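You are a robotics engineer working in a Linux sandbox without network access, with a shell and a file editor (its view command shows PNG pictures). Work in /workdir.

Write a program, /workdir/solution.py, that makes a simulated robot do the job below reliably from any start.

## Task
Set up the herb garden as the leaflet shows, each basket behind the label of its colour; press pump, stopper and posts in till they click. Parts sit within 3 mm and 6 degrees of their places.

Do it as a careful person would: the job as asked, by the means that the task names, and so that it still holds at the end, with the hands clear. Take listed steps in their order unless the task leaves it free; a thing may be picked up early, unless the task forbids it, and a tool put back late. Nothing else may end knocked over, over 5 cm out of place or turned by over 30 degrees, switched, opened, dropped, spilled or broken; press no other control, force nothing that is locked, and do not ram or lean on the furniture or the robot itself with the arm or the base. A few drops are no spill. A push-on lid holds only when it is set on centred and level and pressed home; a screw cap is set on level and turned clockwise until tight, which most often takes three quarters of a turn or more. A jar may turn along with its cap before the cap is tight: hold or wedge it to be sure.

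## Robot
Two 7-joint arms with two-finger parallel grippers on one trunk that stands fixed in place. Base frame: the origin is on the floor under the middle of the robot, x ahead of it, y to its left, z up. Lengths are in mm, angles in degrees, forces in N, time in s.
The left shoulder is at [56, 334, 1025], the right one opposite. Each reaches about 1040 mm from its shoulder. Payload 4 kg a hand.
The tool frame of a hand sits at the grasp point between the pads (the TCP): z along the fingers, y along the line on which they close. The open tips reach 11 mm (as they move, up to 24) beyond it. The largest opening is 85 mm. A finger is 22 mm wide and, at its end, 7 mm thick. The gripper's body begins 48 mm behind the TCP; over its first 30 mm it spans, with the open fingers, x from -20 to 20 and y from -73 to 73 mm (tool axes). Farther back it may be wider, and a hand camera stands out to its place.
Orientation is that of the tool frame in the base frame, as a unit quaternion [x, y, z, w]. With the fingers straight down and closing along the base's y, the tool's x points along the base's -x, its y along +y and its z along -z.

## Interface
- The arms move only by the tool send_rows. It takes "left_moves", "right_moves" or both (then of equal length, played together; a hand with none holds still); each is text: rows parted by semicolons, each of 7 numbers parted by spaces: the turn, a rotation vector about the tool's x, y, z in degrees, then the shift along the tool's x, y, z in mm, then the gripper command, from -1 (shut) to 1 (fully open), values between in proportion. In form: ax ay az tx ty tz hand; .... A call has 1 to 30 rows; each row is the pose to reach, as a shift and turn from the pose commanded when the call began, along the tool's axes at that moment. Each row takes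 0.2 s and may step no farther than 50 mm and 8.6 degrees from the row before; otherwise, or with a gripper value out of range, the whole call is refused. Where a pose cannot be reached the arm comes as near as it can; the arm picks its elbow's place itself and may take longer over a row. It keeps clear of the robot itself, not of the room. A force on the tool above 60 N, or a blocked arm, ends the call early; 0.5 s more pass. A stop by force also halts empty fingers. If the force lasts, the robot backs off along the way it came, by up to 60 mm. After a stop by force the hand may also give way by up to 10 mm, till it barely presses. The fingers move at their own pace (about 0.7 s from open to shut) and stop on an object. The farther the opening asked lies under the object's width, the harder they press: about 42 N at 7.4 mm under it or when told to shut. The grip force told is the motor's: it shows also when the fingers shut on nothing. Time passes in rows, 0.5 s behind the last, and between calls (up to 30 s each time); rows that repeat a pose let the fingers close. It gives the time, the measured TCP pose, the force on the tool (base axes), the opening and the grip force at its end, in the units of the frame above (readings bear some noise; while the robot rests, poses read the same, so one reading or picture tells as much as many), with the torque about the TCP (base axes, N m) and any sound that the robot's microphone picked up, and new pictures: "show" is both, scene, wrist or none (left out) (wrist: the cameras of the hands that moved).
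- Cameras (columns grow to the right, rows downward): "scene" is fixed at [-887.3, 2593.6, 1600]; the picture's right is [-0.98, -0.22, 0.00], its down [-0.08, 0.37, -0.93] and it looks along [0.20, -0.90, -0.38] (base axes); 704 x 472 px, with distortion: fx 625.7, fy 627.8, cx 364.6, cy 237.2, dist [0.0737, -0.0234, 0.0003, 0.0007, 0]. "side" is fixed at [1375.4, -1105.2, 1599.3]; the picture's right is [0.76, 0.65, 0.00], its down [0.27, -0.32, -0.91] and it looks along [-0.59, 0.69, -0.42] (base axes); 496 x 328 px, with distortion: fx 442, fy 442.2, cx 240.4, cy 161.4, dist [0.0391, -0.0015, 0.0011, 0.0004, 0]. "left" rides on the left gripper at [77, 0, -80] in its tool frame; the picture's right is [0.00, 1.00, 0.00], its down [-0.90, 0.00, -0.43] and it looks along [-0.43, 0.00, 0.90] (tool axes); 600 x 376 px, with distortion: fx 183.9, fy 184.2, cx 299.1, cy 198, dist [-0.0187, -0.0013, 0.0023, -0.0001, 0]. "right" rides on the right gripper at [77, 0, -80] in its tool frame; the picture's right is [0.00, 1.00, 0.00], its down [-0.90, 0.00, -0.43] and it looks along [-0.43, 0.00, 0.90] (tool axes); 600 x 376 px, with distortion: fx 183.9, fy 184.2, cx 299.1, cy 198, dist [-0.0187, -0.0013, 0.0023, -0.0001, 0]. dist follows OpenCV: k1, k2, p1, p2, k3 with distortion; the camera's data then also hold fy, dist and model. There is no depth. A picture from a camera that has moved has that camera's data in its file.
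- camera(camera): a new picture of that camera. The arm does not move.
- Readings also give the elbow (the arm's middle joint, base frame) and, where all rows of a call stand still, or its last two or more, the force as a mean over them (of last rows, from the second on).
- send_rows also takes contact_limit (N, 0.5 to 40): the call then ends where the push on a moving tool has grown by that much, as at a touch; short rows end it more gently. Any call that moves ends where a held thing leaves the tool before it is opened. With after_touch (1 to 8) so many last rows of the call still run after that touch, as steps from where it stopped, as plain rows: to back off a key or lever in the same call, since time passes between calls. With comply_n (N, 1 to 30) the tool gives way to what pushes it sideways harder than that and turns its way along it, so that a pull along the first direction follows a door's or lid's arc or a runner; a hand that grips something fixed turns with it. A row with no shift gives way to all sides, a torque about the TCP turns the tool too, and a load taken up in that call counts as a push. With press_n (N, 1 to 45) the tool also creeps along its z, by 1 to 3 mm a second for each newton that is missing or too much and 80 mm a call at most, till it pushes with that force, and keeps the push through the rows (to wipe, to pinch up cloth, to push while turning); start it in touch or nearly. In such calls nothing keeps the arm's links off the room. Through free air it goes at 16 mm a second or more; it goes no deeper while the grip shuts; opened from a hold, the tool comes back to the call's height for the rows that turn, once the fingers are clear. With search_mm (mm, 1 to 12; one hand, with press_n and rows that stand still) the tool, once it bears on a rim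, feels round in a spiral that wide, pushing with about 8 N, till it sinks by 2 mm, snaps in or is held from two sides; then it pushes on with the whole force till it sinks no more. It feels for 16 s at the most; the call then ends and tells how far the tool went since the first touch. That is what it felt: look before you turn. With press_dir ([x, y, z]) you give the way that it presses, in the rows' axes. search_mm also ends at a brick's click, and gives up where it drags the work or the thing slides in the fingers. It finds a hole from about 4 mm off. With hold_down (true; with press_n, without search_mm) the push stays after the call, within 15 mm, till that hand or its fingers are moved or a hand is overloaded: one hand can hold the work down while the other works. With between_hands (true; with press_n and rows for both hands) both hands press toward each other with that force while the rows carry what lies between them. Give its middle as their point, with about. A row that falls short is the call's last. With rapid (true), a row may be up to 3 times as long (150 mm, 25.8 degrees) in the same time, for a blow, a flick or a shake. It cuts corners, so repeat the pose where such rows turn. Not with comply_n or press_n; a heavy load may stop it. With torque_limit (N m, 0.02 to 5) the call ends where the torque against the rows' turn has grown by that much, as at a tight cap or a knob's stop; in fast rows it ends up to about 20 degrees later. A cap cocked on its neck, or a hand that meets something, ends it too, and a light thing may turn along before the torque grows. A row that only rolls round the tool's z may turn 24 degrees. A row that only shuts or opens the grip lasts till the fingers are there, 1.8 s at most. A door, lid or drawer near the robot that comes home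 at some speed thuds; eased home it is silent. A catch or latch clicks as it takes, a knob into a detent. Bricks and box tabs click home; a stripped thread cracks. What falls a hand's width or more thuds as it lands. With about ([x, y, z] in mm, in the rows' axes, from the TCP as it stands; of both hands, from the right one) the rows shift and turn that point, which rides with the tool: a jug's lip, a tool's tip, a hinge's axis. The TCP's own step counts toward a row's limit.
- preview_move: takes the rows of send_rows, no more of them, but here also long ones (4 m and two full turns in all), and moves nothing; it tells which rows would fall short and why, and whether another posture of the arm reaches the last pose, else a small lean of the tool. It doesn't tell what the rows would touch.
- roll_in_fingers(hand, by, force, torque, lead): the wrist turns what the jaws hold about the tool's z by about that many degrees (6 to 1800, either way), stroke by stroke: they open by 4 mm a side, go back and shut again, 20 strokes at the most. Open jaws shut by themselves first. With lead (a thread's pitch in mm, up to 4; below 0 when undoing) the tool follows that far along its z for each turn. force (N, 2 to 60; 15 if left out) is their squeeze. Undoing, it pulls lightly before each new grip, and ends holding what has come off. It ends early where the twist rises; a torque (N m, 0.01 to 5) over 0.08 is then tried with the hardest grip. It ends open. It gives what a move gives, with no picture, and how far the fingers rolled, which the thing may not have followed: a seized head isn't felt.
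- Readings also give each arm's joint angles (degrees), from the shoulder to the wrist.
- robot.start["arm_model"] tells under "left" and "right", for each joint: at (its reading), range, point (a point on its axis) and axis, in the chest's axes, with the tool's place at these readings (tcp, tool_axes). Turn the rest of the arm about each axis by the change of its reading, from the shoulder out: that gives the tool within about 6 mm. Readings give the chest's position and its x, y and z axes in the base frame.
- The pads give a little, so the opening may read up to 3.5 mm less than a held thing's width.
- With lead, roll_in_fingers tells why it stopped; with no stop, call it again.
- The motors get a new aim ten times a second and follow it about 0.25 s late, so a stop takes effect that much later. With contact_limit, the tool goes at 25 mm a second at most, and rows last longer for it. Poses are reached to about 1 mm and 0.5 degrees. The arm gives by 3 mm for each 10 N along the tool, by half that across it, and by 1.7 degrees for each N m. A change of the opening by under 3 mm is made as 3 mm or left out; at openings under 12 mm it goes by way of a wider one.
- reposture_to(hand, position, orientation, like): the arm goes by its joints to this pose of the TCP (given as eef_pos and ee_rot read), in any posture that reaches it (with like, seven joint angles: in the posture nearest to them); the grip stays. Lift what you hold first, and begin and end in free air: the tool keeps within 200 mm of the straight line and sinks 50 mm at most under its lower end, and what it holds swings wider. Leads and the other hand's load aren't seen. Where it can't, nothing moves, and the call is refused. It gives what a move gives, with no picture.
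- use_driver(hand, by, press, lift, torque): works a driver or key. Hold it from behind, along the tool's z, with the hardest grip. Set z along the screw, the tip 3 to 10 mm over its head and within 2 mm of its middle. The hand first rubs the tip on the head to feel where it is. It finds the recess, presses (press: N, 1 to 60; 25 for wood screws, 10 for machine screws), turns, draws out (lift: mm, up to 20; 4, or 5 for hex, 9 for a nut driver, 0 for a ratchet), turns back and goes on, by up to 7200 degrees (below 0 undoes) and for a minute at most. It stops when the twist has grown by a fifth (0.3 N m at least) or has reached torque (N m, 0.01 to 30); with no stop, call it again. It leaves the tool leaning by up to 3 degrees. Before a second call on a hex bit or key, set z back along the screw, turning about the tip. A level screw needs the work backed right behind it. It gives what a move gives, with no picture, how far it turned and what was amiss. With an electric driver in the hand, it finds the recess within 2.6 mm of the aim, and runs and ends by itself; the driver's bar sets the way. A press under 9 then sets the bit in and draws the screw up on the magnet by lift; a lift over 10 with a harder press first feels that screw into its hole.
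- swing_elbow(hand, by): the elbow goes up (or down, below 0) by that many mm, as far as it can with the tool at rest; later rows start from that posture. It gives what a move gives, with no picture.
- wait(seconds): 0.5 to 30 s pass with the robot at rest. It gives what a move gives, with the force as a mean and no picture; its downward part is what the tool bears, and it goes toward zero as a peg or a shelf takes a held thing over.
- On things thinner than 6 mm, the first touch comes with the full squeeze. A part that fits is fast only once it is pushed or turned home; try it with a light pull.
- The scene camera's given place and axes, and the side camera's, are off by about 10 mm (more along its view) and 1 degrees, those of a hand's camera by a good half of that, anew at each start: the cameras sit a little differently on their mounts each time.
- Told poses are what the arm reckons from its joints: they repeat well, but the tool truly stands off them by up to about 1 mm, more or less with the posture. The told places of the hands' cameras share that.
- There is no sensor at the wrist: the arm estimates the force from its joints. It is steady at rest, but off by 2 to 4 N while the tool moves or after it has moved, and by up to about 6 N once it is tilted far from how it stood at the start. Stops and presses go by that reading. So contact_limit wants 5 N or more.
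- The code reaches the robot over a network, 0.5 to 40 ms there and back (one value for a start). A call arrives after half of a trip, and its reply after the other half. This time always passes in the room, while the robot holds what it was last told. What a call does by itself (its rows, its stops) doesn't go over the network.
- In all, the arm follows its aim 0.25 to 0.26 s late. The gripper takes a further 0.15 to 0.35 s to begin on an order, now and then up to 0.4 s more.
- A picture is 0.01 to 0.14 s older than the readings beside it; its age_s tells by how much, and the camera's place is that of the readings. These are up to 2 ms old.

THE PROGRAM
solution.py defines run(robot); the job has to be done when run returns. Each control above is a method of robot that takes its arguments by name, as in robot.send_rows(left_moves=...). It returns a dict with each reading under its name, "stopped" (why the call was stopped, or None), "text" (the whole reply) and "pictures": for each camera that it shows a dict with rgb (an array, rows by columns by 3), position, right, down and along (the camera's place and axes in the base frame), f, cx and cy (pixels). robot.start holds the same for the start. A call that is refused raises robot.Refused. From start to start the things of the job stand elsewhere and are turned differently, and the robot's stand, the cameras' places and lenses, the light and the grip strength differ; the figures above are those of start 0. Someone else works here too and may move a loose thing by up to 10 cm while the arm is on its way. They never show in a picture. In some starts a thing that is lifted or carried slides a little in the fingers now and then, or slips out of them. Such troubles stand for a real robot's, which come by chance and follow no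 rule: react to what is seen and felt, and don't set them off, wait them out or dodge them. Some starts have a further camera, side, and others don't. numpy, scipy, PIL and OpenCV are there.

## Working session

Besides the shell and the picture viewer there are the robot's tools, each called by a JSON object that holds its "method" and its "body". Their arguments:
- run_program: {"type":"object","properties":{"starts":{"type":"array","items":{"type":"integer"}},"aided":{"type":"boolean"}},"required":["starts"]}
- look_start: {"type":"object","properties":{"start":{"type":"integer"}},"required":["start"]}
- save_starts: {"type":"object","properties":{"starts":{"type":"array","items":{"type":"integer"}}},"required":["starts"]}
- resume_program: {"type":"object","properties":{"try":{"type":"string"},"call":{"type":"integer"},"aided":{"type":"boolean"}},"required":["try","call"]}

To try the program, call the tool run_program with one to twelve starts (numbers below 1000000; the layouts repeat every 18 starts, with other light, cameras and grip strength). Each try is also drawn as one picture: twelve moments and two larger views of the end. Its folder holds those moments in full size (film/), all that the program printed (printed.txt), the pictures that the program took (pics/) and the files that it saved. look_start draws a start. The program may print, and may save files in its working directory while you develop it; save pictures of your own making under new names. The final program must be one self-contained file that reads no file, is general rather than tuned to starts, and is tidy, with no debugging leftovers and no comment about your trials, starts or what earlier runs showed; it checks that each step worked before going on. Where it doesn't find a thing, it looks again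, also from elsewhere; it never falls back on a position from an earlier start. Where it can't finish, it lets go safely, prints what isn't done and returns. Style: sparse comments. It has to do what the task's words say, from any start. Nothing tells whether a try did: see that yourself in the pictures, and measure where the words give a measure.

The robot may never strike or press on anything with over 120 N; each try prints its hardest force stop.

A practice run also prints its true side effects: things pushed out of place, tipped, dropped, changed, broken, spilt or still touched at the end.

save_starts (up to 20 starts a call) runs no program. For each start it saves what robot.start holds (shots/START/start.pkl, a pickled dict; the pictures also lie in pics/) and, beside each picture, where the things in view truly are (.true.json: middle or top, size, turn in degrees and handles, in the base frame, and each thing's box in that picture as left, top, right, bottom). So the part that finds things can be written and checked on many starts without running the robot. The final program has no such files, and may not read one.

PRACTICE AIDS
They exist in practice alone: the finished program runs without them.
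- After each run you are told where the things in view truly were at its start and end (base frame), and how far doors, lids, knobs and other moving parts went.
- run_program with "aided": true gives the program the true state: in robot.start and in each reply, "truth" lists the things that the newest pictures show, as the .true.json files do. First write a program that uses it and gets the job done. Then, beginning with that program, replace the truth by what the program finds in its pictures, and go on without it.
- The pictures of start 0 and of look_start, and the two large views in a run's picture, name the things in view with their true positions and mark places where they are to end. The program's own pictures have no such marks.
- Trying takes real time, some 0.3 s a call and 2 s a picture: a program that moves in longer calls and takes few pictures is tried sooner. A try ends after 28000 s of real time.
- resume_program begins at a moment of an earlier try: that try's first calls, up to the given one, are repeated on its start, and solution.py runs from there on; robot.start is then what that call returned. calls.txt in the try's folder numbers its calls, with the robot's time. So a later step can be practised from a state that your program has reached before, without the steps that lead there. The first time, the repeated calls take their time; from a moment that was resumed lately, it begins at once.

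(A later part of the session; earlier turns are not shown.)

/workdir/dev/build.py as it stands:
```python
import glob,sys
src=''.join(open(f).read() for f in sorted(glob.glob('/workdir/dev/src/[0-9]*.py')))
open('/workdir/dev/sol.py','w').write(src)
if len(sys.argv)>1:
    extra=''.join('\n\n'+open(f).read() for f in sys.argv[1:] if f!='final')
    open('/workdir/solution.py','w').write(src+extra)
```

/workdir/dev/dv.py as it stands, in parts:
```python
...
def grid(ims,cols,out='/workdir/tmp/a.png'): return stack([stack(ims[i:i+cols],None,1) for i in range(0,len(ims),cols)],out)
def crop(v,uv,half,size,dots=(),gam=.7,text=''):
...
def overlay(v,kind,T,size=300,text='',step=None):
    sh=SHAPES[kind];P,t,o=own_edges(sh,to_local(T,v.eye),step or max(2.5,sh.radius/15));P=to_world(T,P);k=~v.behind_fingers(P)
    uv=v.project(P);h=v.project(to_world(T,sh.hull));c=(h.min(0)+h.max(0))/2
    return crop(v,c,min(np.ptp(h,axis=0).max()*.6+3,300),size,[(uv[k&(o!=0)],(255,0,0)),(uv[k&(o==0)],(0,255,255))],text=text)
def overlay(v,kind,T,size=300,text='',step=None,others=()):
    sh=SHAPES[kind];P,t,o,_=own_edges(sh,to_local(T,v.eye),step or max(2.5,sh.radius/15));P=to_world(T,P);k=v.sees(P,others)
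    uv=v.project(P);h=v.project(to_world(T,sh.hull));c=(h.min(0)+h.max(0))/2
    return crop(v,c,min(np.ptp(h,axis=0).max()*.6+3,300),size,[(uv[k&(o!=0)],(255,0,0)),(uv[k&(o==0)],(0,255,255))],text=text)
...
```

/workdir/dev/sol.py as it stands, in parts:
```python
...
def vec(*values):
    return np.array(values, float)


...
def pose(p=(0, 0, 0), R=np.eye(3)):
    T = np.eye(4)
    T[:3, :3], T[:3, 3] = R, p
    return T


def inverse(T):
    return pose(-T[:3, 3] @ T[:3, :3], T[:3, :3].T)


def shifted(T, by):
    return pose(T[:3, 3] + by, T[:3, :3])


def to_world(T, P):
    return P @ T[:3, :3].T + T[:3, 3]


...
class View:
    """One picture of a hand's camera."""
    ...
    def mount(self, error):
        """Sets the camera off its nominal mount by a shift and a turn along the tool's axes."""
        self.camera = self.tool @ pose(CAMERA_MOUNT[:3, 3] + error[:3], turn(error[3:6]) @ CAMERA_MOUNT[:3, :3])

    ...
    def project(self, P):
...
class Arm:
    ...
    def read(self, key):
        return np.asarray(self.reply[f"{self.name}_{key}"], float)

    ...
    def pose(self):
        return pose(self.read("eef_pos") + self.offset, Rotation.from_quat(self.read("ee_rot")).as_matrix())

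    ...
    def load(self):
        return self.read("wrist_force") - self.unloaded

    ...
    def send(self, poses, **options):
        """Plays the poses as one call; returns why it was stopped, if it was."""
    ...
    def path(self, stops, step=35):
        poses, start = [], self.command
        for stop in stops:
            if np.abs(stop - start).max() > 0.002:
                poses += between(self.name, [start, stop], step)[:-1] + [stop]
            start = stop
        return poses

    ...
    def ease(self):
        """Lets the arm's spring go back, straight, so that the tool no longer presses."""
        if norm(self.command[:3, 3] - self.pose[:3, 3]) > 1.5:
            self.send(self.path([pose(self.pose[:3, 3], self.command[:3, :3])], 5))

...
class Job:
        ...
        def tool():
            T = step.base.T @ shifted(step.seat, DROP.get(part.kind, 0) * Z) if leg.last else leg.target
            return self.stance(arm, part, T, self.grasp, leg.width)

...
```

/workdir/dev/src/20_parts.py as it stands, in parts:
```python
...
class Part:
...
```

View /workdir/runs/023_start0/film.png

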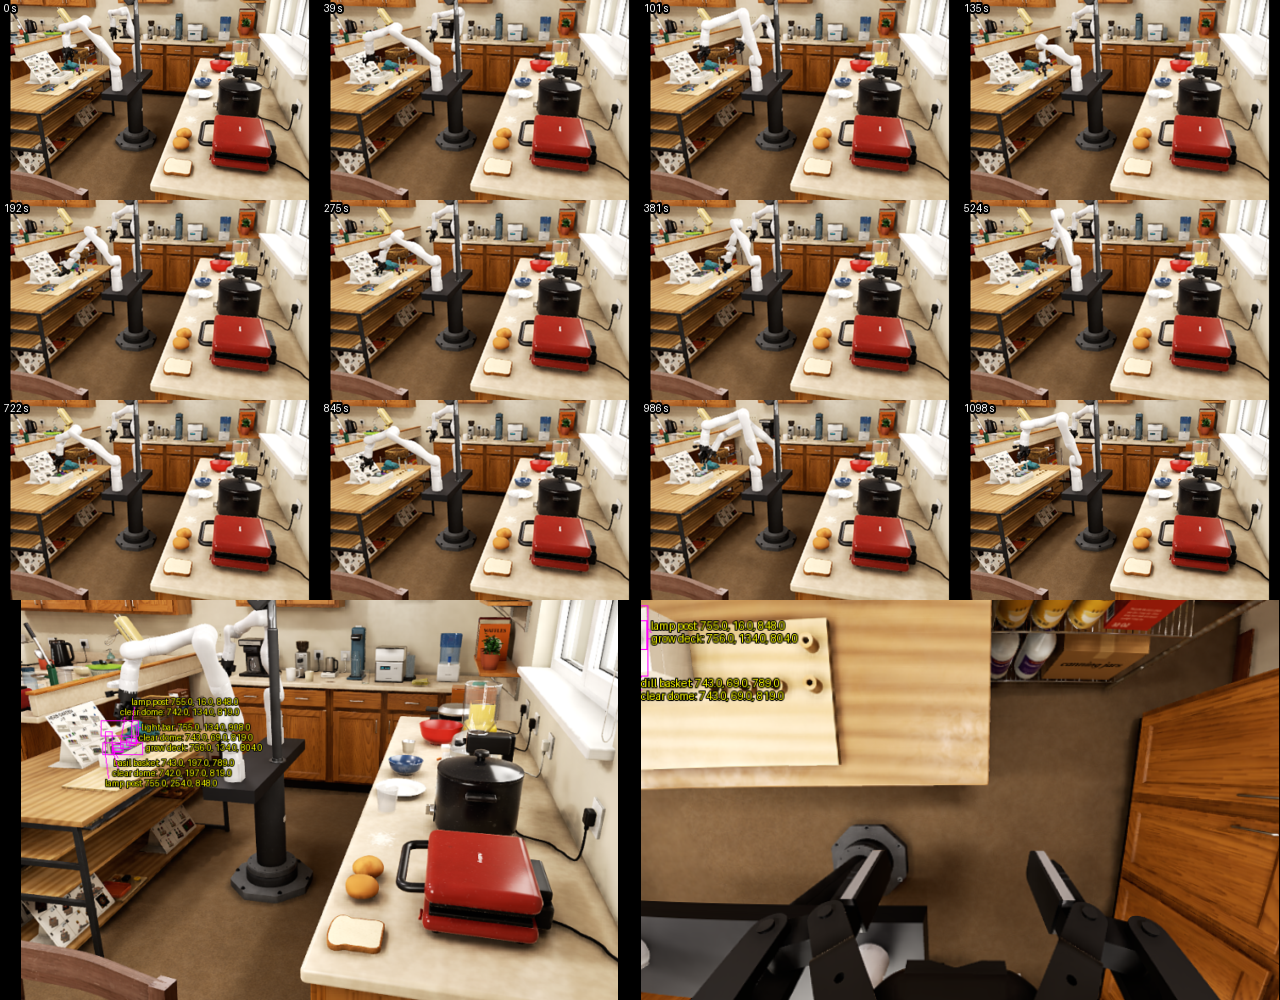

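```bash
cd /workdir; grep -v "picked\|INSPECT" runs/023_start0/printed.txt | sed 's/ p[0-9]* [0-9]*s\]/]/' | cut -c1-150 | head -130
```

```text
[3]    reposture left [-52.  25. -35.  95.  35.  60.  35.] -> [-73.  17. -48.  94.   6.  61.  25.] 
[6]    reposture right [ 52.  25.  35.  95. -35.  60. -35.] -> [ 86. -28.  96.  98.  27.  66.   6.] 
[42]    preview nd would fall short: row 2, 3, 4, 5 (row 2: joint 1 at its end (1 is at the shoulder); short by 11.0 mm and 0.0 degrees; another postu
[44]    reposture right [-12.  25.  35.  95. -35.  60.  30.] -> [ 56.   9.  30. 100.  14.  44. -34.] 
[59] stock [] steps left 15 {'left': (array([10.6, -2.2, -6.4, -0.2,  0.2, -0.4]), array([1., 1., 1.])), 'right': (array([ 1. ,  1.6, -4.4,  0.4,  0.6
[72]    down left -0.5 xy [0.2 0.9] load [-0.2  1.   2. ] w 60.4 
[78]   inhand [ 0.3  0.  -0.2] [ 0.  -1.9 -0. ] 0.68/101 slid 0.69 err[ 1.6  1.6 -0.9] tilt 92/90 yaw -239.8/-60
[78]   over tilt1 tw-115 d653 [ 19  67 -47  57  45  71  91]
[81]    down left 2.8 xy [-0.2 -0.1] load [-2.7  2.8  5.3] w 40.0 
[97]    down left -0.0 xy [-0.3 -0.4] load [ 0.6 -0.3  0.2] w 60.0 
[103]   inhand [ 3.2 -0.1 -3.5] [ 0.   1.1 -0. ] 0.70/74 slid 0.84 err[-0.2  1.4  1.9] tilt 1/0 yaw -89.9/90
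[105]   inhand [-0.7  0.   0.3] [ 0.  -0.5 -0. ] 0.82/81 slid 0.91 err[-0.3  1.   1.9] tilt 0/1 yaw -89.8/90
[105]   over tilt39 tw20 d550 [ 25  50   8  85  41  12 -60] tank 0.78/295 err[-0.   1.1  0.6] tilt 0/0 yaw -90.0/-90
[108]    down left 8.7 xy [-0.4 -0.2] load [-0.2  1.3 -0.4] w 40.0 ose now lies on the row's line, as far along as the tool got
[110]    down left 5.9 xy [ 0.5 -0.3] load [-3.1  1.   5.8] w 40.0 
[115]    down left 9.5 xy [-0.1 -0. ] load [-0.9 -0.9  2.9] w 40.0 ose now lies on the row's line, as far along as the tool got
[118]    down left 9.3 xy [ 0. -0.] load [-0.9  0.1  2.8] w 40.0 ose now lies on the row's line, as far along as the tool got
[121]    down left 9.2 xy [ 0.1 -0.6] load [ 1.7 -0.2  1.4] w 40.0 ose now lies on the row's line, as far along as the tool got
[125]   inhand [-0.2 -0.1 -0.1] [-0.1 -0.3  0. ] 0.87/78 slid 0.89 err[-1.   1.4  0.8] tilt 0/1 yaw -90.0/90
[125]   over tilt39 tw21 d548 [ 26  50  10  85  37  11 -57] tank 0.81/279 err[-0.1  1.4 -0. ] tilt 0/0 yaw -90.0/-90
[128]    down left 6.4 xy [-0.6 -0.1] load [-0.8  0.3  0.3] w 40.0 ose now lies on the row's line, as far along as the tool got
[131]    down left 9.7 xy [0.8 0.4] load [-1.2  0.3  2.1] w 40.0 ose now lies on the row's line, as far along as the tool got
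[134]    down left 9.6 xy [ 0.  -0.1] load [-1.5  1.9  1. ] w 40.0 ose now lies on the row's line, as far along as the tool got
[138]    down left 9.4 xy [0.2 0.9] load [-1.5  0.1  0.6] w 40.0 ose now lies on the row's line, as far along as the tool got
[143]    down left 6.4 xy [0.4 0.3] load [-0.2  0.8  3. ] w 40.0 ose now lies on the row's line, as far along as the tool got
[146]    stop stopped in row 4 (left hand): the held thing left the tool; the commanded pose is now the measured one heard None
pump: it has left the fingers
[199] stock [] steps left 15 
[212]    down left -1.1 xy [-0.5 -0. ] load [-0.2 -2.6  0.8] w 60.4 
[217]   inhand [ 1.  -0.  -1.1] [ 0.1 -1.   0. ] 0.76/119 slid 0.78 err[0.1 1.4 0.4] tilt 1/0 yaw -269.8/90
[217]   over tilt21 tw17 d640 [  7  60 -27  55  38  53 -37] tank 0.67/315 err[-0.   0.9  0.5] tilt 0/0 yaw -90.0/-90
[219]    down left 5.1 xy [ 0.4 -0. ] load [-1.   0.9  5.8] w 40.0 
[220]    bear 13 [-2.1  1.1 10.8] [775.3 135.8 772.5] [ -0.6   0.4 -10.3] 
[221]    stop None heard snap
[221]    bear 20 [-5.5  1.5 18.4] [775.1 136.  771.4] [ -1.1   0.6 -16.1] 
[222]    eased True [ 1.4 -0.4  0.4] [775.2 136.  771.4]
[236]    down left -0.2 xy [-0.7 -0.1] load [-0.4  0.6  2.1] w 70.0 
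[241]   inhand [ 0.1 -0.2 -0.4] [ 0.2 -1.   0.2] 0.60/277 slid 0.60 err[ 0.3  1.2 -0.4] tilt 1/0 yaw -90.0/-90
[241]   over tilt21 tw17 d652 [  7  60 -28  53  37  55 -35] tank 0.54/130 err[-0.5  1.1  0.4] tilt 0/0 yaw -90.0/-90
[243]    down left 2.6 xy [ 0.2 -0.1] load [-1.8 -0.3  5.3] w 50.0 
[253]   CONFIRM deck True [-0.7 -0.3 -0.3] mis 1.1 deck 0.64/1004 err[-0.7  0.9 -0.4] tilt 0/0 yaw -90.1/-90
[264]    down left 0.2 xy [0.  0.1] load [-0.6  0.1 -0.1] w 34.0 
[269]   inhand [-3.7  0.   5.2] [-0.   5.4 -0. ] 0.48/50 slid 0.66 err[-2.2  1.7 -6.8] tilt 6/0
[271]   inhand [ 0.  -0.  -0.7] [-0.  -8.2 -0. ] 0.47/47 slid 0.66 err[-2.5  1.9 -6. ] tilt 8/5
[273]   inhand [ 0.2  0.1 -0.3] [ 0.  -0.3  0. ] 0.61/50 slid 0.64 err[-2.1  2.1 -6.3] tilt 0/3
[273]   over tilt23 tw5 d657 [ 10  60 -31  52  37  52 -24] tank 0.60/132 deck 0.74/216 err[-0.7  1.2  0.2] tilt 0/0 yaw -90.1/-90
[275]    down left 3.0 xy [ 0.5 -0.3] load [-2.6 -0.2  2.4] w 14.4 
[276]    bear 13 [-3.5  0.5 10.9] [782.1  72.3 837.6] [ -1.2   0.2 -10.9] 
[277]    bear 20 [-5.   2.  16.5] [781.9  72.  837.3] [ -2.2   0.7 -17.4] 
[278]    bear 27 [-10.1   3.1  22.8] [779.4  72.2 834.5] [ -1.5   1.2 -22.5] 
[279]    bear 33 [-7.4  2.6 28.8] [779.4  72.3 834.1] [ -5.    2.2 -29.7] 
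[280]    stop stopped in row 5 (left hand): the arm was blocked; the commanded pose is now the measured one heard None
[280]    bear 39 [-1.5  0.2 -0.5] [779.6  72.7 832.6] [0. 0. 0.] stopped in row 5 (left hand): the arm was blocked; the commanded pose is now the meas
[280]    eased False [-1.5  0.2 -0.5] [779.6  72.7 832.6]
[284]   inhand [-2.9 -0.1  2.8] [-0.  -8.4 -0. ] 0.39/51 slid 0.51 err[ -3.4   2.5 -12.9] tilt 9/14
[286]   inhand [-0.  -0.1  0.1] [-0.  -0.3 -0. ] 0.55/54 slid 0.57 err[ -1.4   1.4 -13. ] tilt 0/23
[286]   over tilt31 tw6 d610 [ 10  54 -24  67  41  34 -32] tank 0.88/149 deck 0.72/212 err[-0.3  2.1 -0.2] tilt 0/0 yaw -90.0/-90
[288]    down left -0.8 xy [ 0.1 -0.5] load [ 0.2 -0.3 -1.8] w 14.8 
[289]    bear 13 [-3.9  2.3  5. ] [778.7  73.  832. ] [-0.1  0.2 -5.5] 
[290]    bear 20 [-9.2  3.3 16. ] [778.5  73.  831.9] [ -1.2   1.  -16.6] 
[291]    bear 27 [-5.5  2.2 23.1] [778.   73.1 831.5] [ -4.    2.1 -24.5] 
[292]    bear 33 [-7.1  2.7 29.8] [777.9  73.  831.3] [ -5.8   2.9 -31.7] 
[293]    stop stopped in row 5 (left hand): the arm was blocked; the commanded pose is now the measured one heard None
[293]    bear 39 [-1.6  0.  -0.6] [778.1  73.  831.4] [0. 0. 0.] stopped in row 5 (left hand): the arm was blocked; the commanded pose is now the meas
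[293]    eased False [-1.6  0.  -0.6] [778.1  73.  831.4]
[297]   inhand [0.  0.  0.1] [-0.  -0.3 -0. ] 0.55/52 slid 0.55 err[ -1.    1.3 -13.1] tilt 0/23
[297]   over tilt32 tw6 d609 [ 10  54 -24  68  41  33 -33] tank 0.85/135 deck 0.72/213 err[ 0.3  1.9 -0.1] tilt 0/0 yaw -89.9/-90
[299]    down left -0.7 xy [-0.3  0. ] load [ 0.3 -1.8  0.5] w 14.8 
[300]    bear 13 [-1.4  0.3  5.6] [779.   73.  831.8] [ 0.  -0.5 -3.4] 
[301]    bear 20 [-8.7  2.4 17.4] [778.8  72.9 831.6] [ -0.3  -0.3 -14. ] 
[302]    bear 27 [-7.6  2.7 23.5] [778.5  72.9 831.4] [ -3.    0.6 -21. ] 
[303]    bear 33 [-6.1  1.5 29.1] [778.2  73.  831.5] [ -5.4   1.4 -28.2] 
[304]    bear 39 [-5.6  1.8 35.1] [778.   72.9 831.3] [ -7.3   2.  -35.5] 
[305]    stop stopped in row 5 (left hand): the arm was blocked; the commanded pose is now the measured one heard None
[305]    bear 44 [ 0.1 -0.8  1.3] [777.9  72.9 831.4] [0. 0. 0.] stopped in row 5 (left hand): the arm was blocked; the commanded pose is now the meas
[305]    eased False [ 0.1 -0.8  1.3] [777.9  72.9 831.4]
stopper: the stopper does not go in
[309]   inhand [ 0.7 -0.1  0.2] [-0.  -0.7 -0. ] 0.48/55 slid 0.53 err[ -0.2   2.  -13.8] tilt 1/22
[309]   over tilt32 tw7 d473 [ 38  45   1 101  52   4 -58]
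[311]    down left 0.2 xy [ 0.4 -0. ] load [ 0.1  0.7 -0.6] w 14.8 
[367] stock [] steps left 13 
[380]    down left -0.5 xy [0.5 0.1] load [-1.2 -0.3 -0.7] w 34.0 
[385]   inhand [-3.3 -0.1  4.4] [-0.   4.7 -0. ] 0.38/53 slid 0.62 err[-1.7  2.  -7.2] tilt 5/0
[387]   inhand [-0.3 -0.1  0.2] [-0.  -0.1 -0. ] 0.55/53 slid 0.61 err[-2.9  2.3 -6.9] tilt 0/5
[387]   over tilt15 tw5 d704 [ 12  68 -38  32  40  71 -17] tank 0.64/111 deck 0.68/224 err[-0.4  1.7  0.6] tilt 0/0 yaw -89.6/-90
[389]    down left 2.7 xy [ 0.3 -0.1] load [-1.   1.4  3.8] w 14.8 
[390]    bear 13 [-3.6  2.  11. ] [788.   70.9 837.5] [-0.5  0.5 -9.5] 
[391]    bear 20 [-4.5  2.  17.8] [787.8  71.  837.4] [ -1.5   1.1 -16.2] 
[392]    bear 27 [-9.8  3.  23. ] [785.2  71.2 834. ] [ -0.5   1.6 -19.7] 
[393]    bear 33 [-5.5  1.5 27.7] [784.3  71.5 833.2] [ -3.    2.4 -26.4] 
[394]    bear 39 [-5.4  1.5 34.8] [784.6  71.5 832.4] [ -5.3   2.9 -34.1] 
[395]    stop stopped in row 5 (left hand): the arm was blocked; the commanded pose is now the measured one heard None
[395]    bear 44 [-0.4  0.8  1.2] [784.6  71.9 832.2] [0. 0. 0.] stopped in row 5 (left hand): the arm was blocked; the commanded pose is now the meas
[395]    eased False [-0.4  0.8  1.2] [784.6  71.9 832.2]
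[399]   inhand [-0.9  0.  -0.7] [0. 0. 0.] 0.28/53 slid 0.38 err[-3.7  2.1 -9.6] tilt 0/15
[399]   over tilt15 tw5 d706 [ 12  68 -38  33  40  70 -18] tank 0.60/130 deck 0.66/224 err[-0.2  1.3 -0.3] tilt 0/0 yaw -89.5/-90
[401]    down left 0.0 xy [0.6 0.4] load [0.7 0.2 0. ] w 14.8 
[402]    bear 13 [-4.7  2.2 10.7] [789.7  70.6 833.6] [-0.2 -0.2 -9.8] 
[403]    bear 20 [-5.7  1.5 17.3] [789.5  70.6 833.6] [ -1.7   0.6 -16.8] 
[404]    bear 27 [-5.6  0.7 24.5] [789.3  70.6 833.5] [ -3.5   1.1 -23.9] 
[405]    bear 33 [-6.2  1.1 29.4] [788.7  70.3 833.4] [ -4.8   1.6 -30.2] 
[406]    stop stopped in row 5 (left hand): the arm was blocked; the commanded pose is now the measured one heard None
[406]    bear 39 [-2.8  0.5  2. ] [788.4  70.6 833.3] [0. 0. 0.] stopped in row 5 (left hand): the arm was blocked; the commanded pose is now the meas
[406]    eased False [-2.8  0.5  2. ] [788.4  70.6 833.3]
[410]   inhand [-0.2 -0.  -0.1] [-0.  -0.3 -0. ] 0.28/52 slid 0.36 err[-4.2  1.9 -9.6] tilt 1/14
[410]   over tilt15 tw5 d704 [ 13  69 -36  30  38  72 -16] tank 0.61/129 deck 0.68/218 err[ 0.2  1.1 -0.4] tilt 0/0 yaw -89.6/-90
[413]    down left 0.2 xy [ 0.1 -0.4] load [0.  0.2 1.7] w 14.8 
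[414]    bear 13 [-4.5  2.  10.5] [789.5  69.6 833.6] [-0.   0.5 -8.6] 
[415]    bear 20 [-5.1  1.8 17.4] [789.3  69.6 833.5] [ -1.4   1.2 -15.7] 
[416]    bear 27 [-5.3  1.3 24.3] [788.8  69.9 833.6] [ -2.7   1.6 -23. ] 
[417]    bear 33 [-5.8  0.8 30. ] [788.6  69.9 833.5] [ -4.3   2.  -29.4] 
[418]    bear 39 [-5.7  2.3 37.3] [788.4  69.8 833.3] [ -6.2   2.4 -35.9] 
[419]    stop stopped in row 5 (left hand): the arm was blocked; the commanded pose is now the measured one heard None
[419]    bear 44 [-1.2  0.5  4.3] [788.3  70.3 833.2] [0. 0. 0.] stopped in row 5 (left hand): the arm was blocked; the commanded pose is now the meas
[419]    eased False [-1.2  0.5  4.3] [788.3  70.3 833.2]
stopper: the stopper does not go in
[423]   inhand [-0.  0. -0.] [-0.  0.  0.] 0.23/54 slid 0.27 err[-4.1  1.6 -9.1] tilt 0/15
[423]   over tilt15 tw-4 d523 [-23  50 -30  90  40  34 -26]
[427]    down left -0.3 xy [ 0.5 -0.3] load [-1.2  0.6  1.9] w 14.8 
[483] stock [] steps left 13 
[496]    down left -0.3 xy [-0.5  0.4] load [-1.1 -0.3  0. ] w 34.4 
[501]   inhand [ 1.1 -0.1  1.3] [0.  4.2 0. ] 0.45/51 slid 0.65 err[ 1.3  0.7 -0.4] tilt 4/0
[503]   inhand [-0.8  0.1 -1.1] [-0.  -0.2 -0. ] 0.62/50 slid 0.68 err[0.1 1.3 0.4] tilt 0/4
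[503]   over tilt15 tw5 d698 [ 10  68 -42  35  44  70 -19] tank 0.64/111 deck 0.69/224 err[-0.8  1.1 -0.2] tilt 0/0 yaw -89.6/-90
[505]    down left 5.7 xy [-0.1 -0.7] load [-2.2  0.4  5.7] w 14.4 
[506]    bear 13 [-3.8  0.8 11.8] [784.9  70.8 835.4] [ -0.7   0.8 -11. ] 
[507]    bear 20 [-4.4  2.2 17.1] [784.6  70.7 834.9] [ -1.7   1.1 -16.6] 
[508]    stop None heard snap
[508]    bear 27 [-6.6  2.1 23.2] [783.7  71.4 834.1] [ -2.4   1.2 -23.3] 
[509]    eased True [ 0.4 -0.2 -1.1] [784.   71.3 834.3]
```

```bash
cd /workdir/dev && cat dv.py | head -60
```

```text
import sys,os,pickle,glob,time;sys.path.insert(0,'/workdir/dev')
os.system('python /workdir/dev/build.py')
from sol import *
import sol
from PIL import Image
np.set_printoptions(suppress=True,linewidth=170,precision=2)
_L,_X,_k=pickle.load(open('/workdir/tmp/fing3.pkl','rb'));CAL=dict(zip(_k,_X))
def mkview(c,s,hand=None,w=None):
    v=View(c,hand or c['hand'],w or c['width']);v.truth=c.get('truth');v.tag=c.get('tag')
    if (s,v.hand) in CAL: v.mount(CAL[s,v.hand])
    return v
def views(run,s): return [mkview(c,s) for c in pickle.load(open(f'/workdir/runs/{run:03d}_start{s}/views.pkl','rb'))]
KIND={'garden tank':'tank','water pump':'pump','grow deck':'deck','filler stopper':'stopper','basil basket':'basket','thyme basket':'basket','dill basket':'basket','peat plug':'plug','clear dome':'dome','lamp post':'post','light bar':'bar','garden board':'board'}
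COL={'basil basket':'green','thyme basket':'purple','dill basket':'yellow'}
def tpose(t):
    k=KIND[t['name']];R=turn(Z*(t['yaw']+90));c=vec(*t['centre'])
    if k=='board': return pose((c[0],c[1],720),R)
    if k=='pump' and 80<t['tilt']<100: R=R@turn(-90*Y)
    T=pose(c-R@SHAPES[k].centre,R)
    if t['tilt']==0: T[2,3]=t['foot_top_z'][0]
    return T
def stack(ims,out=None,ax=0):
    o=1-ax;w=max(i.shape[o] for i in ims);pad=lambda i:[(0,3),(0,w-i.shape[1]),(0,0)] if ax==0 else [(0,w-i.shape[0]),(0,3),(0,0)]
    im=np.concatenate([np.pad(i,pad(i)) for i in ims],ax)
    if out: Image.fromarray(im).save(out)
    return im
def grid(ims,cols,out='/workdir/tmp/a.png'): return stack([stack(ims[i:i+cols],None,1) for i in range(0,len(ims),cols)],out)
def crop(v,uv,half,size,dots=(),gam=.7,text=''):
    S=size/(2*half);g=(np.arange(size)+.5)/S-half
    mx,my=np.meshgrid((uv[0]+g).astype(np.float32),(uv[1]+g).astype(np.float32))
    im=cv2.remap(v.rgb,mx,my,cv2.INTER_CUBIC);im=np.ascontiguousarray((255*(im/255)**gam).astype(np.uint8))
    for pts,col in dots:
        for p in pts:
            q=((p-uv+half)*S-.5)
            if abs(q).max()<5000: cv2.circle(im,(int(q[0]*16),int(q[1]*16)),16,col,-1,cv2.LINE_AA,4)
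    if text: cv2.putText(im,text,(2,12),0,.42,(255,0,0))
    return im
def overlay(v,kind,T,size=300,text='',step=None):
    sh=SHAPES[kind];P,t,o=own_edges(sh,to_local(T,v.eye),step or max(2.5,sh.radius/15));P=to_world(T,P);k=~v.behind_fingers(P)
    uv=v.project(P);h=v.project(to_world(T,sh.hull));c=(h.min(0)+h.max(0))/2
    return crop(v,c,min(np.ptp(h,axis=0).max()*.6+3,300),size,[(uv[k&(o!=0)],(255,0,0)),(uv[k&(o==0)],(0,255,255))],text=text)
def overlay(v,kind,T,size=300,text='',step=None,others=()):
    sh=SHAPES[kind];P,t,o,_=own_edges(sh,to_local(T,v.eye),step or max(2.5,sh.radius/15));P=to_world(T,P);k=v.sees(P,others)
    uv=v.project(P);h=v.project(to_world(T,sh.hull));c=(h.min(0)+h.max(0))/2
    return crop(v,c,min(np.ptp(h,axis=0).max()*.6+3,300),size,[(uv[k&(o!=0)],(255,0,0)),(uv[k&(o==0)],(0,255,255))],text=text)
def scene(V):
    tr={}
    for v in V:
        for t in v.truth or []: tr[(t['name'],tuple(t['centre']))]=t
    out=[]
    for t in tr.values():
        if t['name'] in KIND:
            p=Part(KIND[t['name']],COL.get(t['name']),tpose(t));p.truth=t;out.append(p)
    return out
def balance(V,S=None):
    for h in HANDS:
        W=[v for v in V if v.hand==h]
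        if W:
            g=board_gain(W)
            for v in W: v.gain=g;v.maps={}
```

```bash
cd /workdir && grep -v "INSPECT" runs/023_start0/printed.txt | sed 's/ p[0-9]* [0-9]*s\]/]/' | cut -c1-135 | awk -F'[][]' '$2>509 && $2<826' | grep -v "down left -\?0\.[0-9] "
```

```text
[525]   picked c13 tilt29 tw0 d688 last w 36.8/36.8 f 20.9 [ 20  73 -41  43  52  45 -22] basket 0.79/212
[528]   inhand [ 0.  -0.  -0.6] [-0.1  0.3 -0.1] 0.69/216 slid 0.69 err[-0.4  2.   0.2] tilt 0/0
[528]   over tilt29 tw-4 d546 [-12  49 -39  84  52  32 -34] tank 0.84/96 deck 0.70/354 err[-0.7  1.   0. ] tilt 0/0 yaw -89.8/-90
[530]    down left 3.3 xy [ 0.7 -0.3] load [-0.5  2.   5.2] w 36.0 
[540]   CONFIRM green basket True [ 0.2 -0.5  0.2] mis 0.9 basket 0.64/330 err[-0.4  1.3 -0.1] tilt 1/0
[555]   picked c13 tilt30 tw-50 d613 last w 36.8/36.8 f 20.0 [ 31  58  22  70   9  34 -58] basket 0.79/215
[558]   inhand [ 1.1 -0.1 -0.5] [-0.3 -0.5 -0.2] 0.65/225 slid 0.65 err[-0.6  0.9  1.2] tilt 1/1
[558]   over tilt30 tw-5 d673 [ 34  60  -5  46   9  44 -10] tank 0.72/66 deck 0.64/214 err[-0.2  0.9  0. ] tilt 0/0 yaw -89.9/-90
[561]    down left 4.4 xy [0.7 0.6] load [-2.2 -1.3  6.9] w 36.8 
[571]   CONFIRM purple basket True [0.7 0.3 0.5] mis 1.0 basket 0.63/356 err[-0.5  1.3  0.2] tilt 1/0
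[584]   picked c12 tilt30 tw8 d607 last w 36.8/36.8 f 21.0 [ 14  57 -10  71   8  23   5] basket 0.76/215
[587]   inhand [ 0.7 -0.2 -1.4] [-0.2 -0.2 -0.1] 0.68/224 slid 0.68 err[0.6 1.7 0.5] tilt 0/1
[587]   over tilt30 tw0 d640 [28 54 -6 59  8 37 -6] tank 0.71/68 deck 0.62/254 err[ 0.2  1.  -0.6] tilt 0/0 yaw -89.8/-90
[589]    down left 4.7 xy [ 0.3 -0.2] load [-2.3  0.9  4. ] w 36.8 
[599]   CONFIRM yellow basket True [ 0.8 -0.7  0.6] mis 1.3 basket 0.70/356 err[0.1 1.7 0.6] tilt 0/0
[613]    down left 1.2 xy [-0.2  0.3] load [0.3 0.2 0.8] w 44.4 
[615]     grip 22.9: 23.2 f 0.0
[619]     grip 22.6: 22.8 f 1.3
[619]   picked c13 tilt20 tw4 d642 last w 22.8/23.9 f 1.3 [ 19  65 -40  59  50  50 -31] plug 0.64/63
[622]   inhand [-0.3  0.1 -0.3] [0.  0.2 0. ] 0.44/84 slid 0.48 err[-0.   1.1  0.3] tilt 0/1
[622]   over tilt19 tw-4 d603 [ -9  53 -43  67  42  53 -20] tank 0.83/95 deck 0.65/248 basket 0.67/100 err[-0.2  1.7 -0.6] tilt 0/0
[634]   CONFIRM plug True [1.5 0.6 0.9] mis 2.7 plug 0.57/68 err[0.5 1.5 0.9] tilt 3/0
[647]     grip 22.6: 22.8 f 0.2
[651]     grip 22.3: 22.8 f 1.7
[651]   picked c13 tilt30 tw-6 d660 last w 22.8/23.6 f 1.7 [ 24  70 -41  54  53  40 -21] plug 0.84/36
[654]   inhand [ 0.  -0.1 -0.4] [-0.  -0.5 -0. ] 0.66/35 slid 0.67 err[-0.1  1.6  0.1] tilt 0/0
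[654]   over tilt30 tw1 d557 [ -3  48 -36  80  50  35 -37] tank 0.86/90 deck 0.71/211 basket 0.62/73 err[-0.9  1.7 -0.5] tilt 0/0
[666]   CONFIRM plug True [-0.4  0.5  0.4] mis 1.1 plug 0.55/67 err[0.3 0.8 0.6] tilt 1/0
[681]     grip 22.6: 23.2 f 0.8
[685]     grip 22.3: 22.8 f 1.9
[685]   picked c14 tilt30 tw-3 d673 last w 22.8/23.6 f 1.9 [16 67 -4 50  8 34 -7] plug 0.80/32
[688]   inhand [-0.1  0.   0.5] [0. 0. 0.] 0.36/29 slid 0.39 err[ 0.2  1.3 -0.8] tilt 0/0
[688]   over tilt30 tw0 d641 [28 54 -7 58  9 38 -6] tank 0.48/123 deck 0.59/277 basket 0.73/63 err[-0.2  1.7 -0. ] tilt 0/0
[690]    down left 1.3 xy [-0.2  0.1] load [-1.9 -1.   3.9] w 22.8 
[699]   CONFIRM plug True [-0.1 -0.1  0.1] mis 0.4 plug 0.34/70 err[-0.1  1.1  0.3] tilt 1/0
[714]   picked c11 tilt10 tw33 d503 last w 44.4/44.6 f 2.6 [ 20  49 -21  95  39  36 -65] dome 0.77/144
[717]   inhand [ 0.9 -0.1 -1.4] [-0.   0.1 -0. ] 0.59/163 slid 0.60 err[0.1 1.6 0.9] tilt 0/0
[717]   over tilt9 tw-36 d661 [ -6  62 -43  51  35  69  19] tank 0.83/63 deck 0.67/242 basket 0.73/56 err[ 0.1  1.7 -0.5] tilt 0/0
[719]    down left 1.8 xy [ 0.2 -0.2] load [ 0.6 -0.2  2.8] w 44.8 
[729]   CONFIRM dome True [-0.2  0.1  0.5] mis 0.7 dome 0.88/174 err[-0.5  1.3 -0.6] tilt 1/0
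[744]     grip 43.6: 44.0 f 2.6
[744]   picked c14 tilt29 tw0 d668 last w 44.0/44.6 f 2.6 [ 34  72 -32  50  47  37 -25] dome 0.66/118
[747]   inhand [ 0.2 -0.   0. ] [-0.  -0.4 -0. ] 0.89/133 slid 0.89 err[-0.4  1.2 -1. ] tilt 0/0
[747]   over tilt30 tw-17 d563 [ -8  53 -38  79  42  30 -12] tank 0.86/67 deck 0.70/212 basket 0.00/0 err[-0.1  2.4 -0.9] tilt 0/0
[758]   CONFIRM dome True [-0.6 -0.2  0.1] mis 0.7 dome 0.88/172 err[-0.1  1.  -0.8] tilt 1/0
[773]     grip 43.6: 44.4 f 2.7
[773]   picked c14 tilt30 tw89 d558 last w 44.4/44.6 f 2.7 [-36  65 -40  82   9  40  84] dome 0.73/138
[776]   inhand [ 0.3 -0.1 -0.2] [ 0.  -0.6  0. ] 0.82/148 slid 0.85 err[0.4 1.  0.2] tilt 0/0
[776]   over tilt30 tw18 d640 [ 22  57 -12  59   0  36  19] tank 0.71/63 deck 0.61/236 basket 0.00/0 err[-0.1  0.9 -0.6] tilt 0/0
[778]    down left 1.9 xy [ 0.6 -0.2] load [-0.8 -1.   2.1] w 44.4 
[788]   CONFIRM dome True [ 0.4 -0.5  1.4] mis 1.7 dome 0.72/192 err[ 0.1  1.2 -0.6] tilt 1/0
[804]   picked c9 tilt40 tw-2 d662 last w 14.8/15.0 f 37.5 [ 31  66 -33  53  51  30 -27] post 0.64/65
[808]   inhand [ 0.4 -0.  -0.5] [-0.   0.1 -0. ] 0.74/60 slid 0.75 err[-0.6  1.3  0.9] tilt 0/0
[808]   over tilt40 tw9 d508 [  2  38 -11  93  51  15 -54] tank 0.69/77 err[-0.   1.6  0.4] tilt 0/0 yaw -90.0/-90
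[811]    down left 4.8 xy [0.9 0.1] load [0.2 1.4 8.1] w 14.8 
[812]    bear 13 [-1.8  0.4 12.5] [748.1 255.4 892.7] [-1.3  0.8 -8.4] 
[813]    bear 20 [-1.7  0.5 17.5] [748.1 255.6 892.5] [ -1.9   0.7 -13.8] 
[814]    stop None heard snap
[814]    bear 27 [-7.   0.3 24.8] [746.9 254.8 891.5] [ -1.3   1.7 -19.9] 
[815]    eased True [-0.7  0.3  2.9] [747.2 254.8 891.6]
```

```bash
cd /workdir/dev && cat >> dv.py <<'EOF'
def pics(run,s):
    out=[]
    for c in pickle.load(open(f'/workdir/runs/{run:03d}_start{s}/pics.pkl','rb')):
        c['rgb']=cv2.imdecode(c['jpg'],1);v=View(c,c['hand'],c['width']);v.mount(c['mount']);v.gain=c['gain']
        v.truth,v.tag,v.call=c['truth'],c['tag'],c['call'];v.parts=[Part(*p) for p in c['parts']]
        v.held=c['held'] and Part(c['held'][0],c['held'][1],v.tool@inverse(c['held'][2]));out.append(v)
    return out
EOF
cat > /tmp/o.py <<'EOF'
import sys;sys.path.insert(0,'/workdir/dev')
from dv import *
V={v.call:v for v in pics(23,0)}
ims=[]
for c in (269,501,836,808):
    v=V[c];p=v.held
    h=v.project(to_world(p.T,p.shape.hull));cc=(h.min(0)+h.max(0))/2
    ims+=[crop(v,cc,np.ptp(h,axis=0).max()*.6+3,420,gam=.6,text=str(c)),overlay(v,p.kind,p.T,420)]
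grid(ims[0::2]+ims[1::2],4)
EOF
python /tmp/o.py
```

```text
(no output)
```

View /workdir/tmp/a.png

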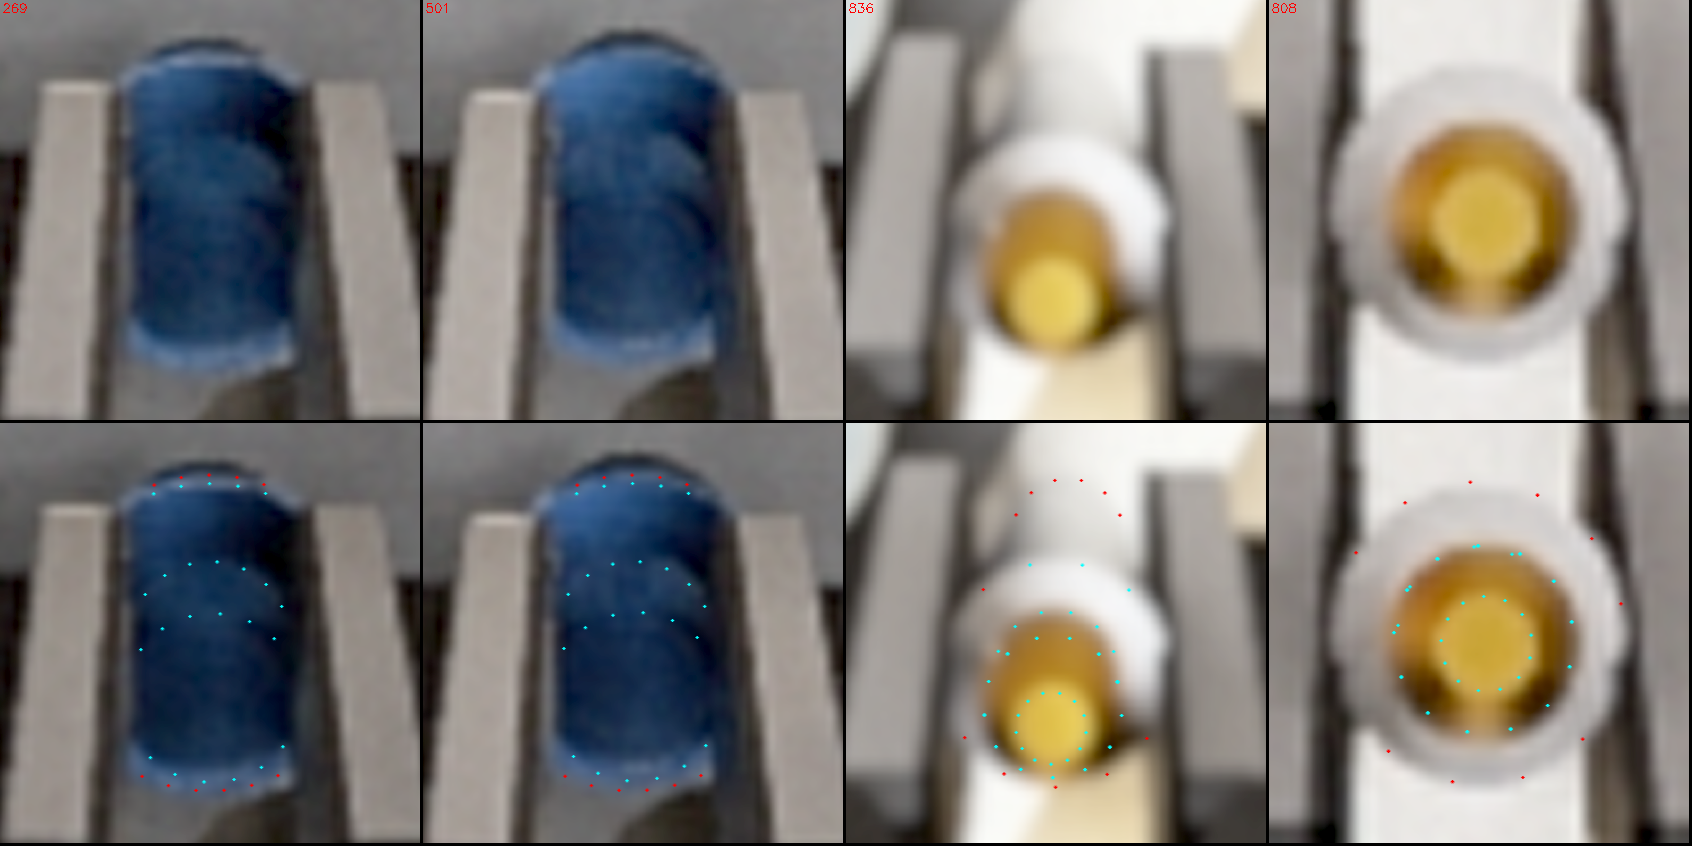

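```bash
cd /workdir/dev && cat > x1.py <<'EOF'
def run(robot):
    np.set_printoptions(suppress=True, precision=1, linewidth=250)
    a=Arm(robot,'left');a.aim=4.0
    print(a.read('wrist_force'),a.pose[:3,3])
    give=vec(-5,2.2,-29.7)/28.8
    a.command=shifted(a.pose,give*28.8);a.ease();print('eased',a.read('wrist_force'),a.pose[:3,3])
    for F,n,hold in ((36,5,0),(42,5,0),(42,2,0),(50,5,0),(50,2,0),(58,5,0),(58,2,0),(66,3,0),(75,3,0)):
        t=a.reply['time_s'];P=a.pose
        s=a.send([shifted(P,give*F*(i+1)/n) for i in range(n)])
        print(F,n,'%.1fs'%(a.reply['time_s']-t),a.read('wrist_force'),a.pose[:3,3],s,a.reply.get('heard'));a.ease()
    for F in (40,45):
        s=a.send([a.command]*10,press_n=F,press_dir=list(-a.command[2,:3]));print(F,a.read('wrist_force'),a.pose[:3,3],s,a.reply['text'][-300:])
        a.reply=robot.wait(seconds=1);print(' wait',a.read('wrist_force'),a.pose[:3,3])
        s=a.send([a.command]);print(' still',a.read('wrist_force'),a.pose[:3,3],s)
        s=a.send([shifted(a.command,1*Z)]);print(' up1',a.read('wrist_force'),a.pose[:3,3],s)
EOF
python build.py x1.py
```

```text
(no output)
```

{"method": "resume_program", "body": {"try": "runs/023_start0", "call": 279}}

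```text
start 0: the program ran to its end; ended at 376 s after 19 calls; force stops 4, the hardest at 79 N; side effects: hg stopper is still touched; picture: runs/024_start0/film.png
truly, at the start (base frame, mm): grow deck middle [740.0, 415.0, 746.0], turned -90.0 degrees; basil basket middle [775.0, -112.0, 756.0], turned 5.0 degrees; peat plug middle [675.0, -82.0, 755.0], turned -13.0 degrees; clear dome middle [531.0, 56.0, 747.0], turned -124.0 degrees; thyme basket middle [765.0, -197.0, 756.0], turned -90.0 degrees; peat plug middle [850.0, -84.0, 743.0], turned -42.0 degrees; clear dome middle [640.0, -253.0, 747.0], turned -7.0 degrees; dill basket middle [765.0, -53.0, 756.0], turned -90.0 degrees; peat plug middle [685.0, -190.0, 755.0], turned -90.0 degrees; clear dome middle [639.0, -321.0, 735.0], turned 75.0 degrees; light bar middle [537.0, 251.0, 740.0], turned -81.0 degrees; water pump middle [639.0, 253.0, 745.0], turned 113.0 degrees; filler stopper middle [656.0, 460.0, 743.0], turned 152.0 degrees; lamp post middle [760.0, -263.0, 801.0], turned -90.0 degrees; lamp post middle [685.0, -263.0, 801.0], turned -90.0 degrees; garden board middle [670.0, 135.0, 735.0], turned -90.0 degrees
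truly, at the end (base frame, mm): grow deck middle [759.0, 133.0, 806.0], turned -90.0 degrees; basil basket middle [776.0, -112.0, 756.0], turned 5.0 degrees; peat plug middle [676.0, -82.0, 755.0], turned -13.0 degrees; clear dome middle [532.0, 56.0, 747.0], turned -124.0 degrees; thyme basket middle [766.0, -197.0, 756.0], turned -90.0 degrees; peat plug middle [850.0, -84.0, 743.0], turned -42.0 degrees; clear dome middle [641.0, -253.0, 747.0], turned -7.0 degrees; dill basket middle [766.0, -53.0, 756.0], turned -90.0 degrees; peat plug middle [686.0, -190.0, 755.0], turned -90.0 degrees; clear dome middle [639.0, -321.0, 735.0], turned 75.0 degrees; light bar middle [538.0, 251.0, 740.0], turned -81.0 degrees; water pump middle [780.0, 134.0, 757.0], turned 91.0 degrees; filler stopper middle [791.0, 69.0, 811.0], turned 120.0 degrees; lamp post middle [761.0, -263.0, 801.0], turned -90.0 degrees; lamp post middle [686.0, -263.0, 801.0], turned -90.0 degrees; garden tank middle [757.0, 134.0, 766.0], turned -90.0 degrees
0.3  71.2 834.7]
36 5 1.5s [-7.4 -0.2 34.6] [780.1  71.5 833.2] None None
42 5 2.1s [-0.5 -0.6  1.5] [781.   71.9 832.9] stopped in row 5 (left hand): the arm was blocked; the commanded pose is now the measured one None
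42 2 1.4s [-1.9 -0.9  3.9] [780.8  72.3 832.9] stopped in row 2 (left hand): the arm was blocked; the commanded pose is now the measured one None
50 5 2.0s [-2.  -1.3  3.8] [780.1  72.8 832.7] stopped in row 5 (left hand): the arm was blocked; the commanded pose is now the measured one None
50 2 1.5s [-5.7 -0.1  5.1] [779.4  72.8 832.2] stopped in row 2 (left hand): the arm was blocked; the commanded pose is now the measured one None
58 5 1.7s [-2.3 -2.2  4.2] [779.8  72.3 832.2] stopped in row 5 (left hand): the force on the tool passed its limit at 68 N (the readings are from after the stop); the commanded pose is now the measured one None
58 2 1.1s [-5.2 -0.4  5.3] [778.5  72.3 831.6] stopped in row 2 (left hand): the force on the tool passed its limit at 68 N (the readings are from after the stop); the commanded pose is now the measured one None
66 3 1.2s [-5.  -2.   7.2] [777.7  71.6 831.3] stopped in row 3 (left hand): the force on the tool passed its limit at 78 N (the readings are from after the stop); the commanded pose is now the measured one None
75 3 1.2s [-5.8 -1.9  5.9] [776.7  72.  830.6] stopped in row 3 (left hand): the force on the tool passed its limit at 79 N (the readings are from after the stop); the commanded pose is now the measured one None
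40 [-23.1   5.2  40.2] [777.4  71.9 830.6] None les: [-42.2, 11.0, -8.0, 95.6, -7.8, 61.2, 37.8]
right_elbow: [115.1, -387.9, 1438.0]
left joints allow a turn about the tool's z of: [290.0, -250.0]
chest position: [-1.4, 0.1, 1024.9]
chest axes: [[1.0, 0.0, 0.0016], [0.0, 1.0, -0.0001], [-0.0016, 0.0001, 1.0]]
stops so far: 8, the hardest at 79 N
 wait [-22.7   4.8  40. ] [777.8  71.8 830.6]
 still [-22.4   4.7  39.9] [777.9  71.7 830.6] None
 up1 [-21.4   4.5  38.4] [777.8  71.6 830.4] None
45 [-23.8   5.7  44.8] [779.1  71.5 830.8] None les: [-42.2, 11.0, -8.0, 95.6, -7.8, 61.2, 37.8]
right_elbow: [115.1, -387.9, 1438.0]
left joints allow a turn about the tool's z of: [350.0, -250.0]
chest position: [-1.5, 0.1, 1024.9]
chest axes: [[1.0, 0.0, 0.0017], [0.0, 1.0, -0.0001], [-0.0017, 0.0001, 1.0]]
stops so far: 8, the hardest at 79 N
 wait [-23.    5.3  44.5] [779.6  71.4 830.8]
 still [-22.8   5.4  44.3] [779.6  71.1 830.8] None
 up1 [-21.9   4.4  42.9] [779.9  71.1 830.9] None
```

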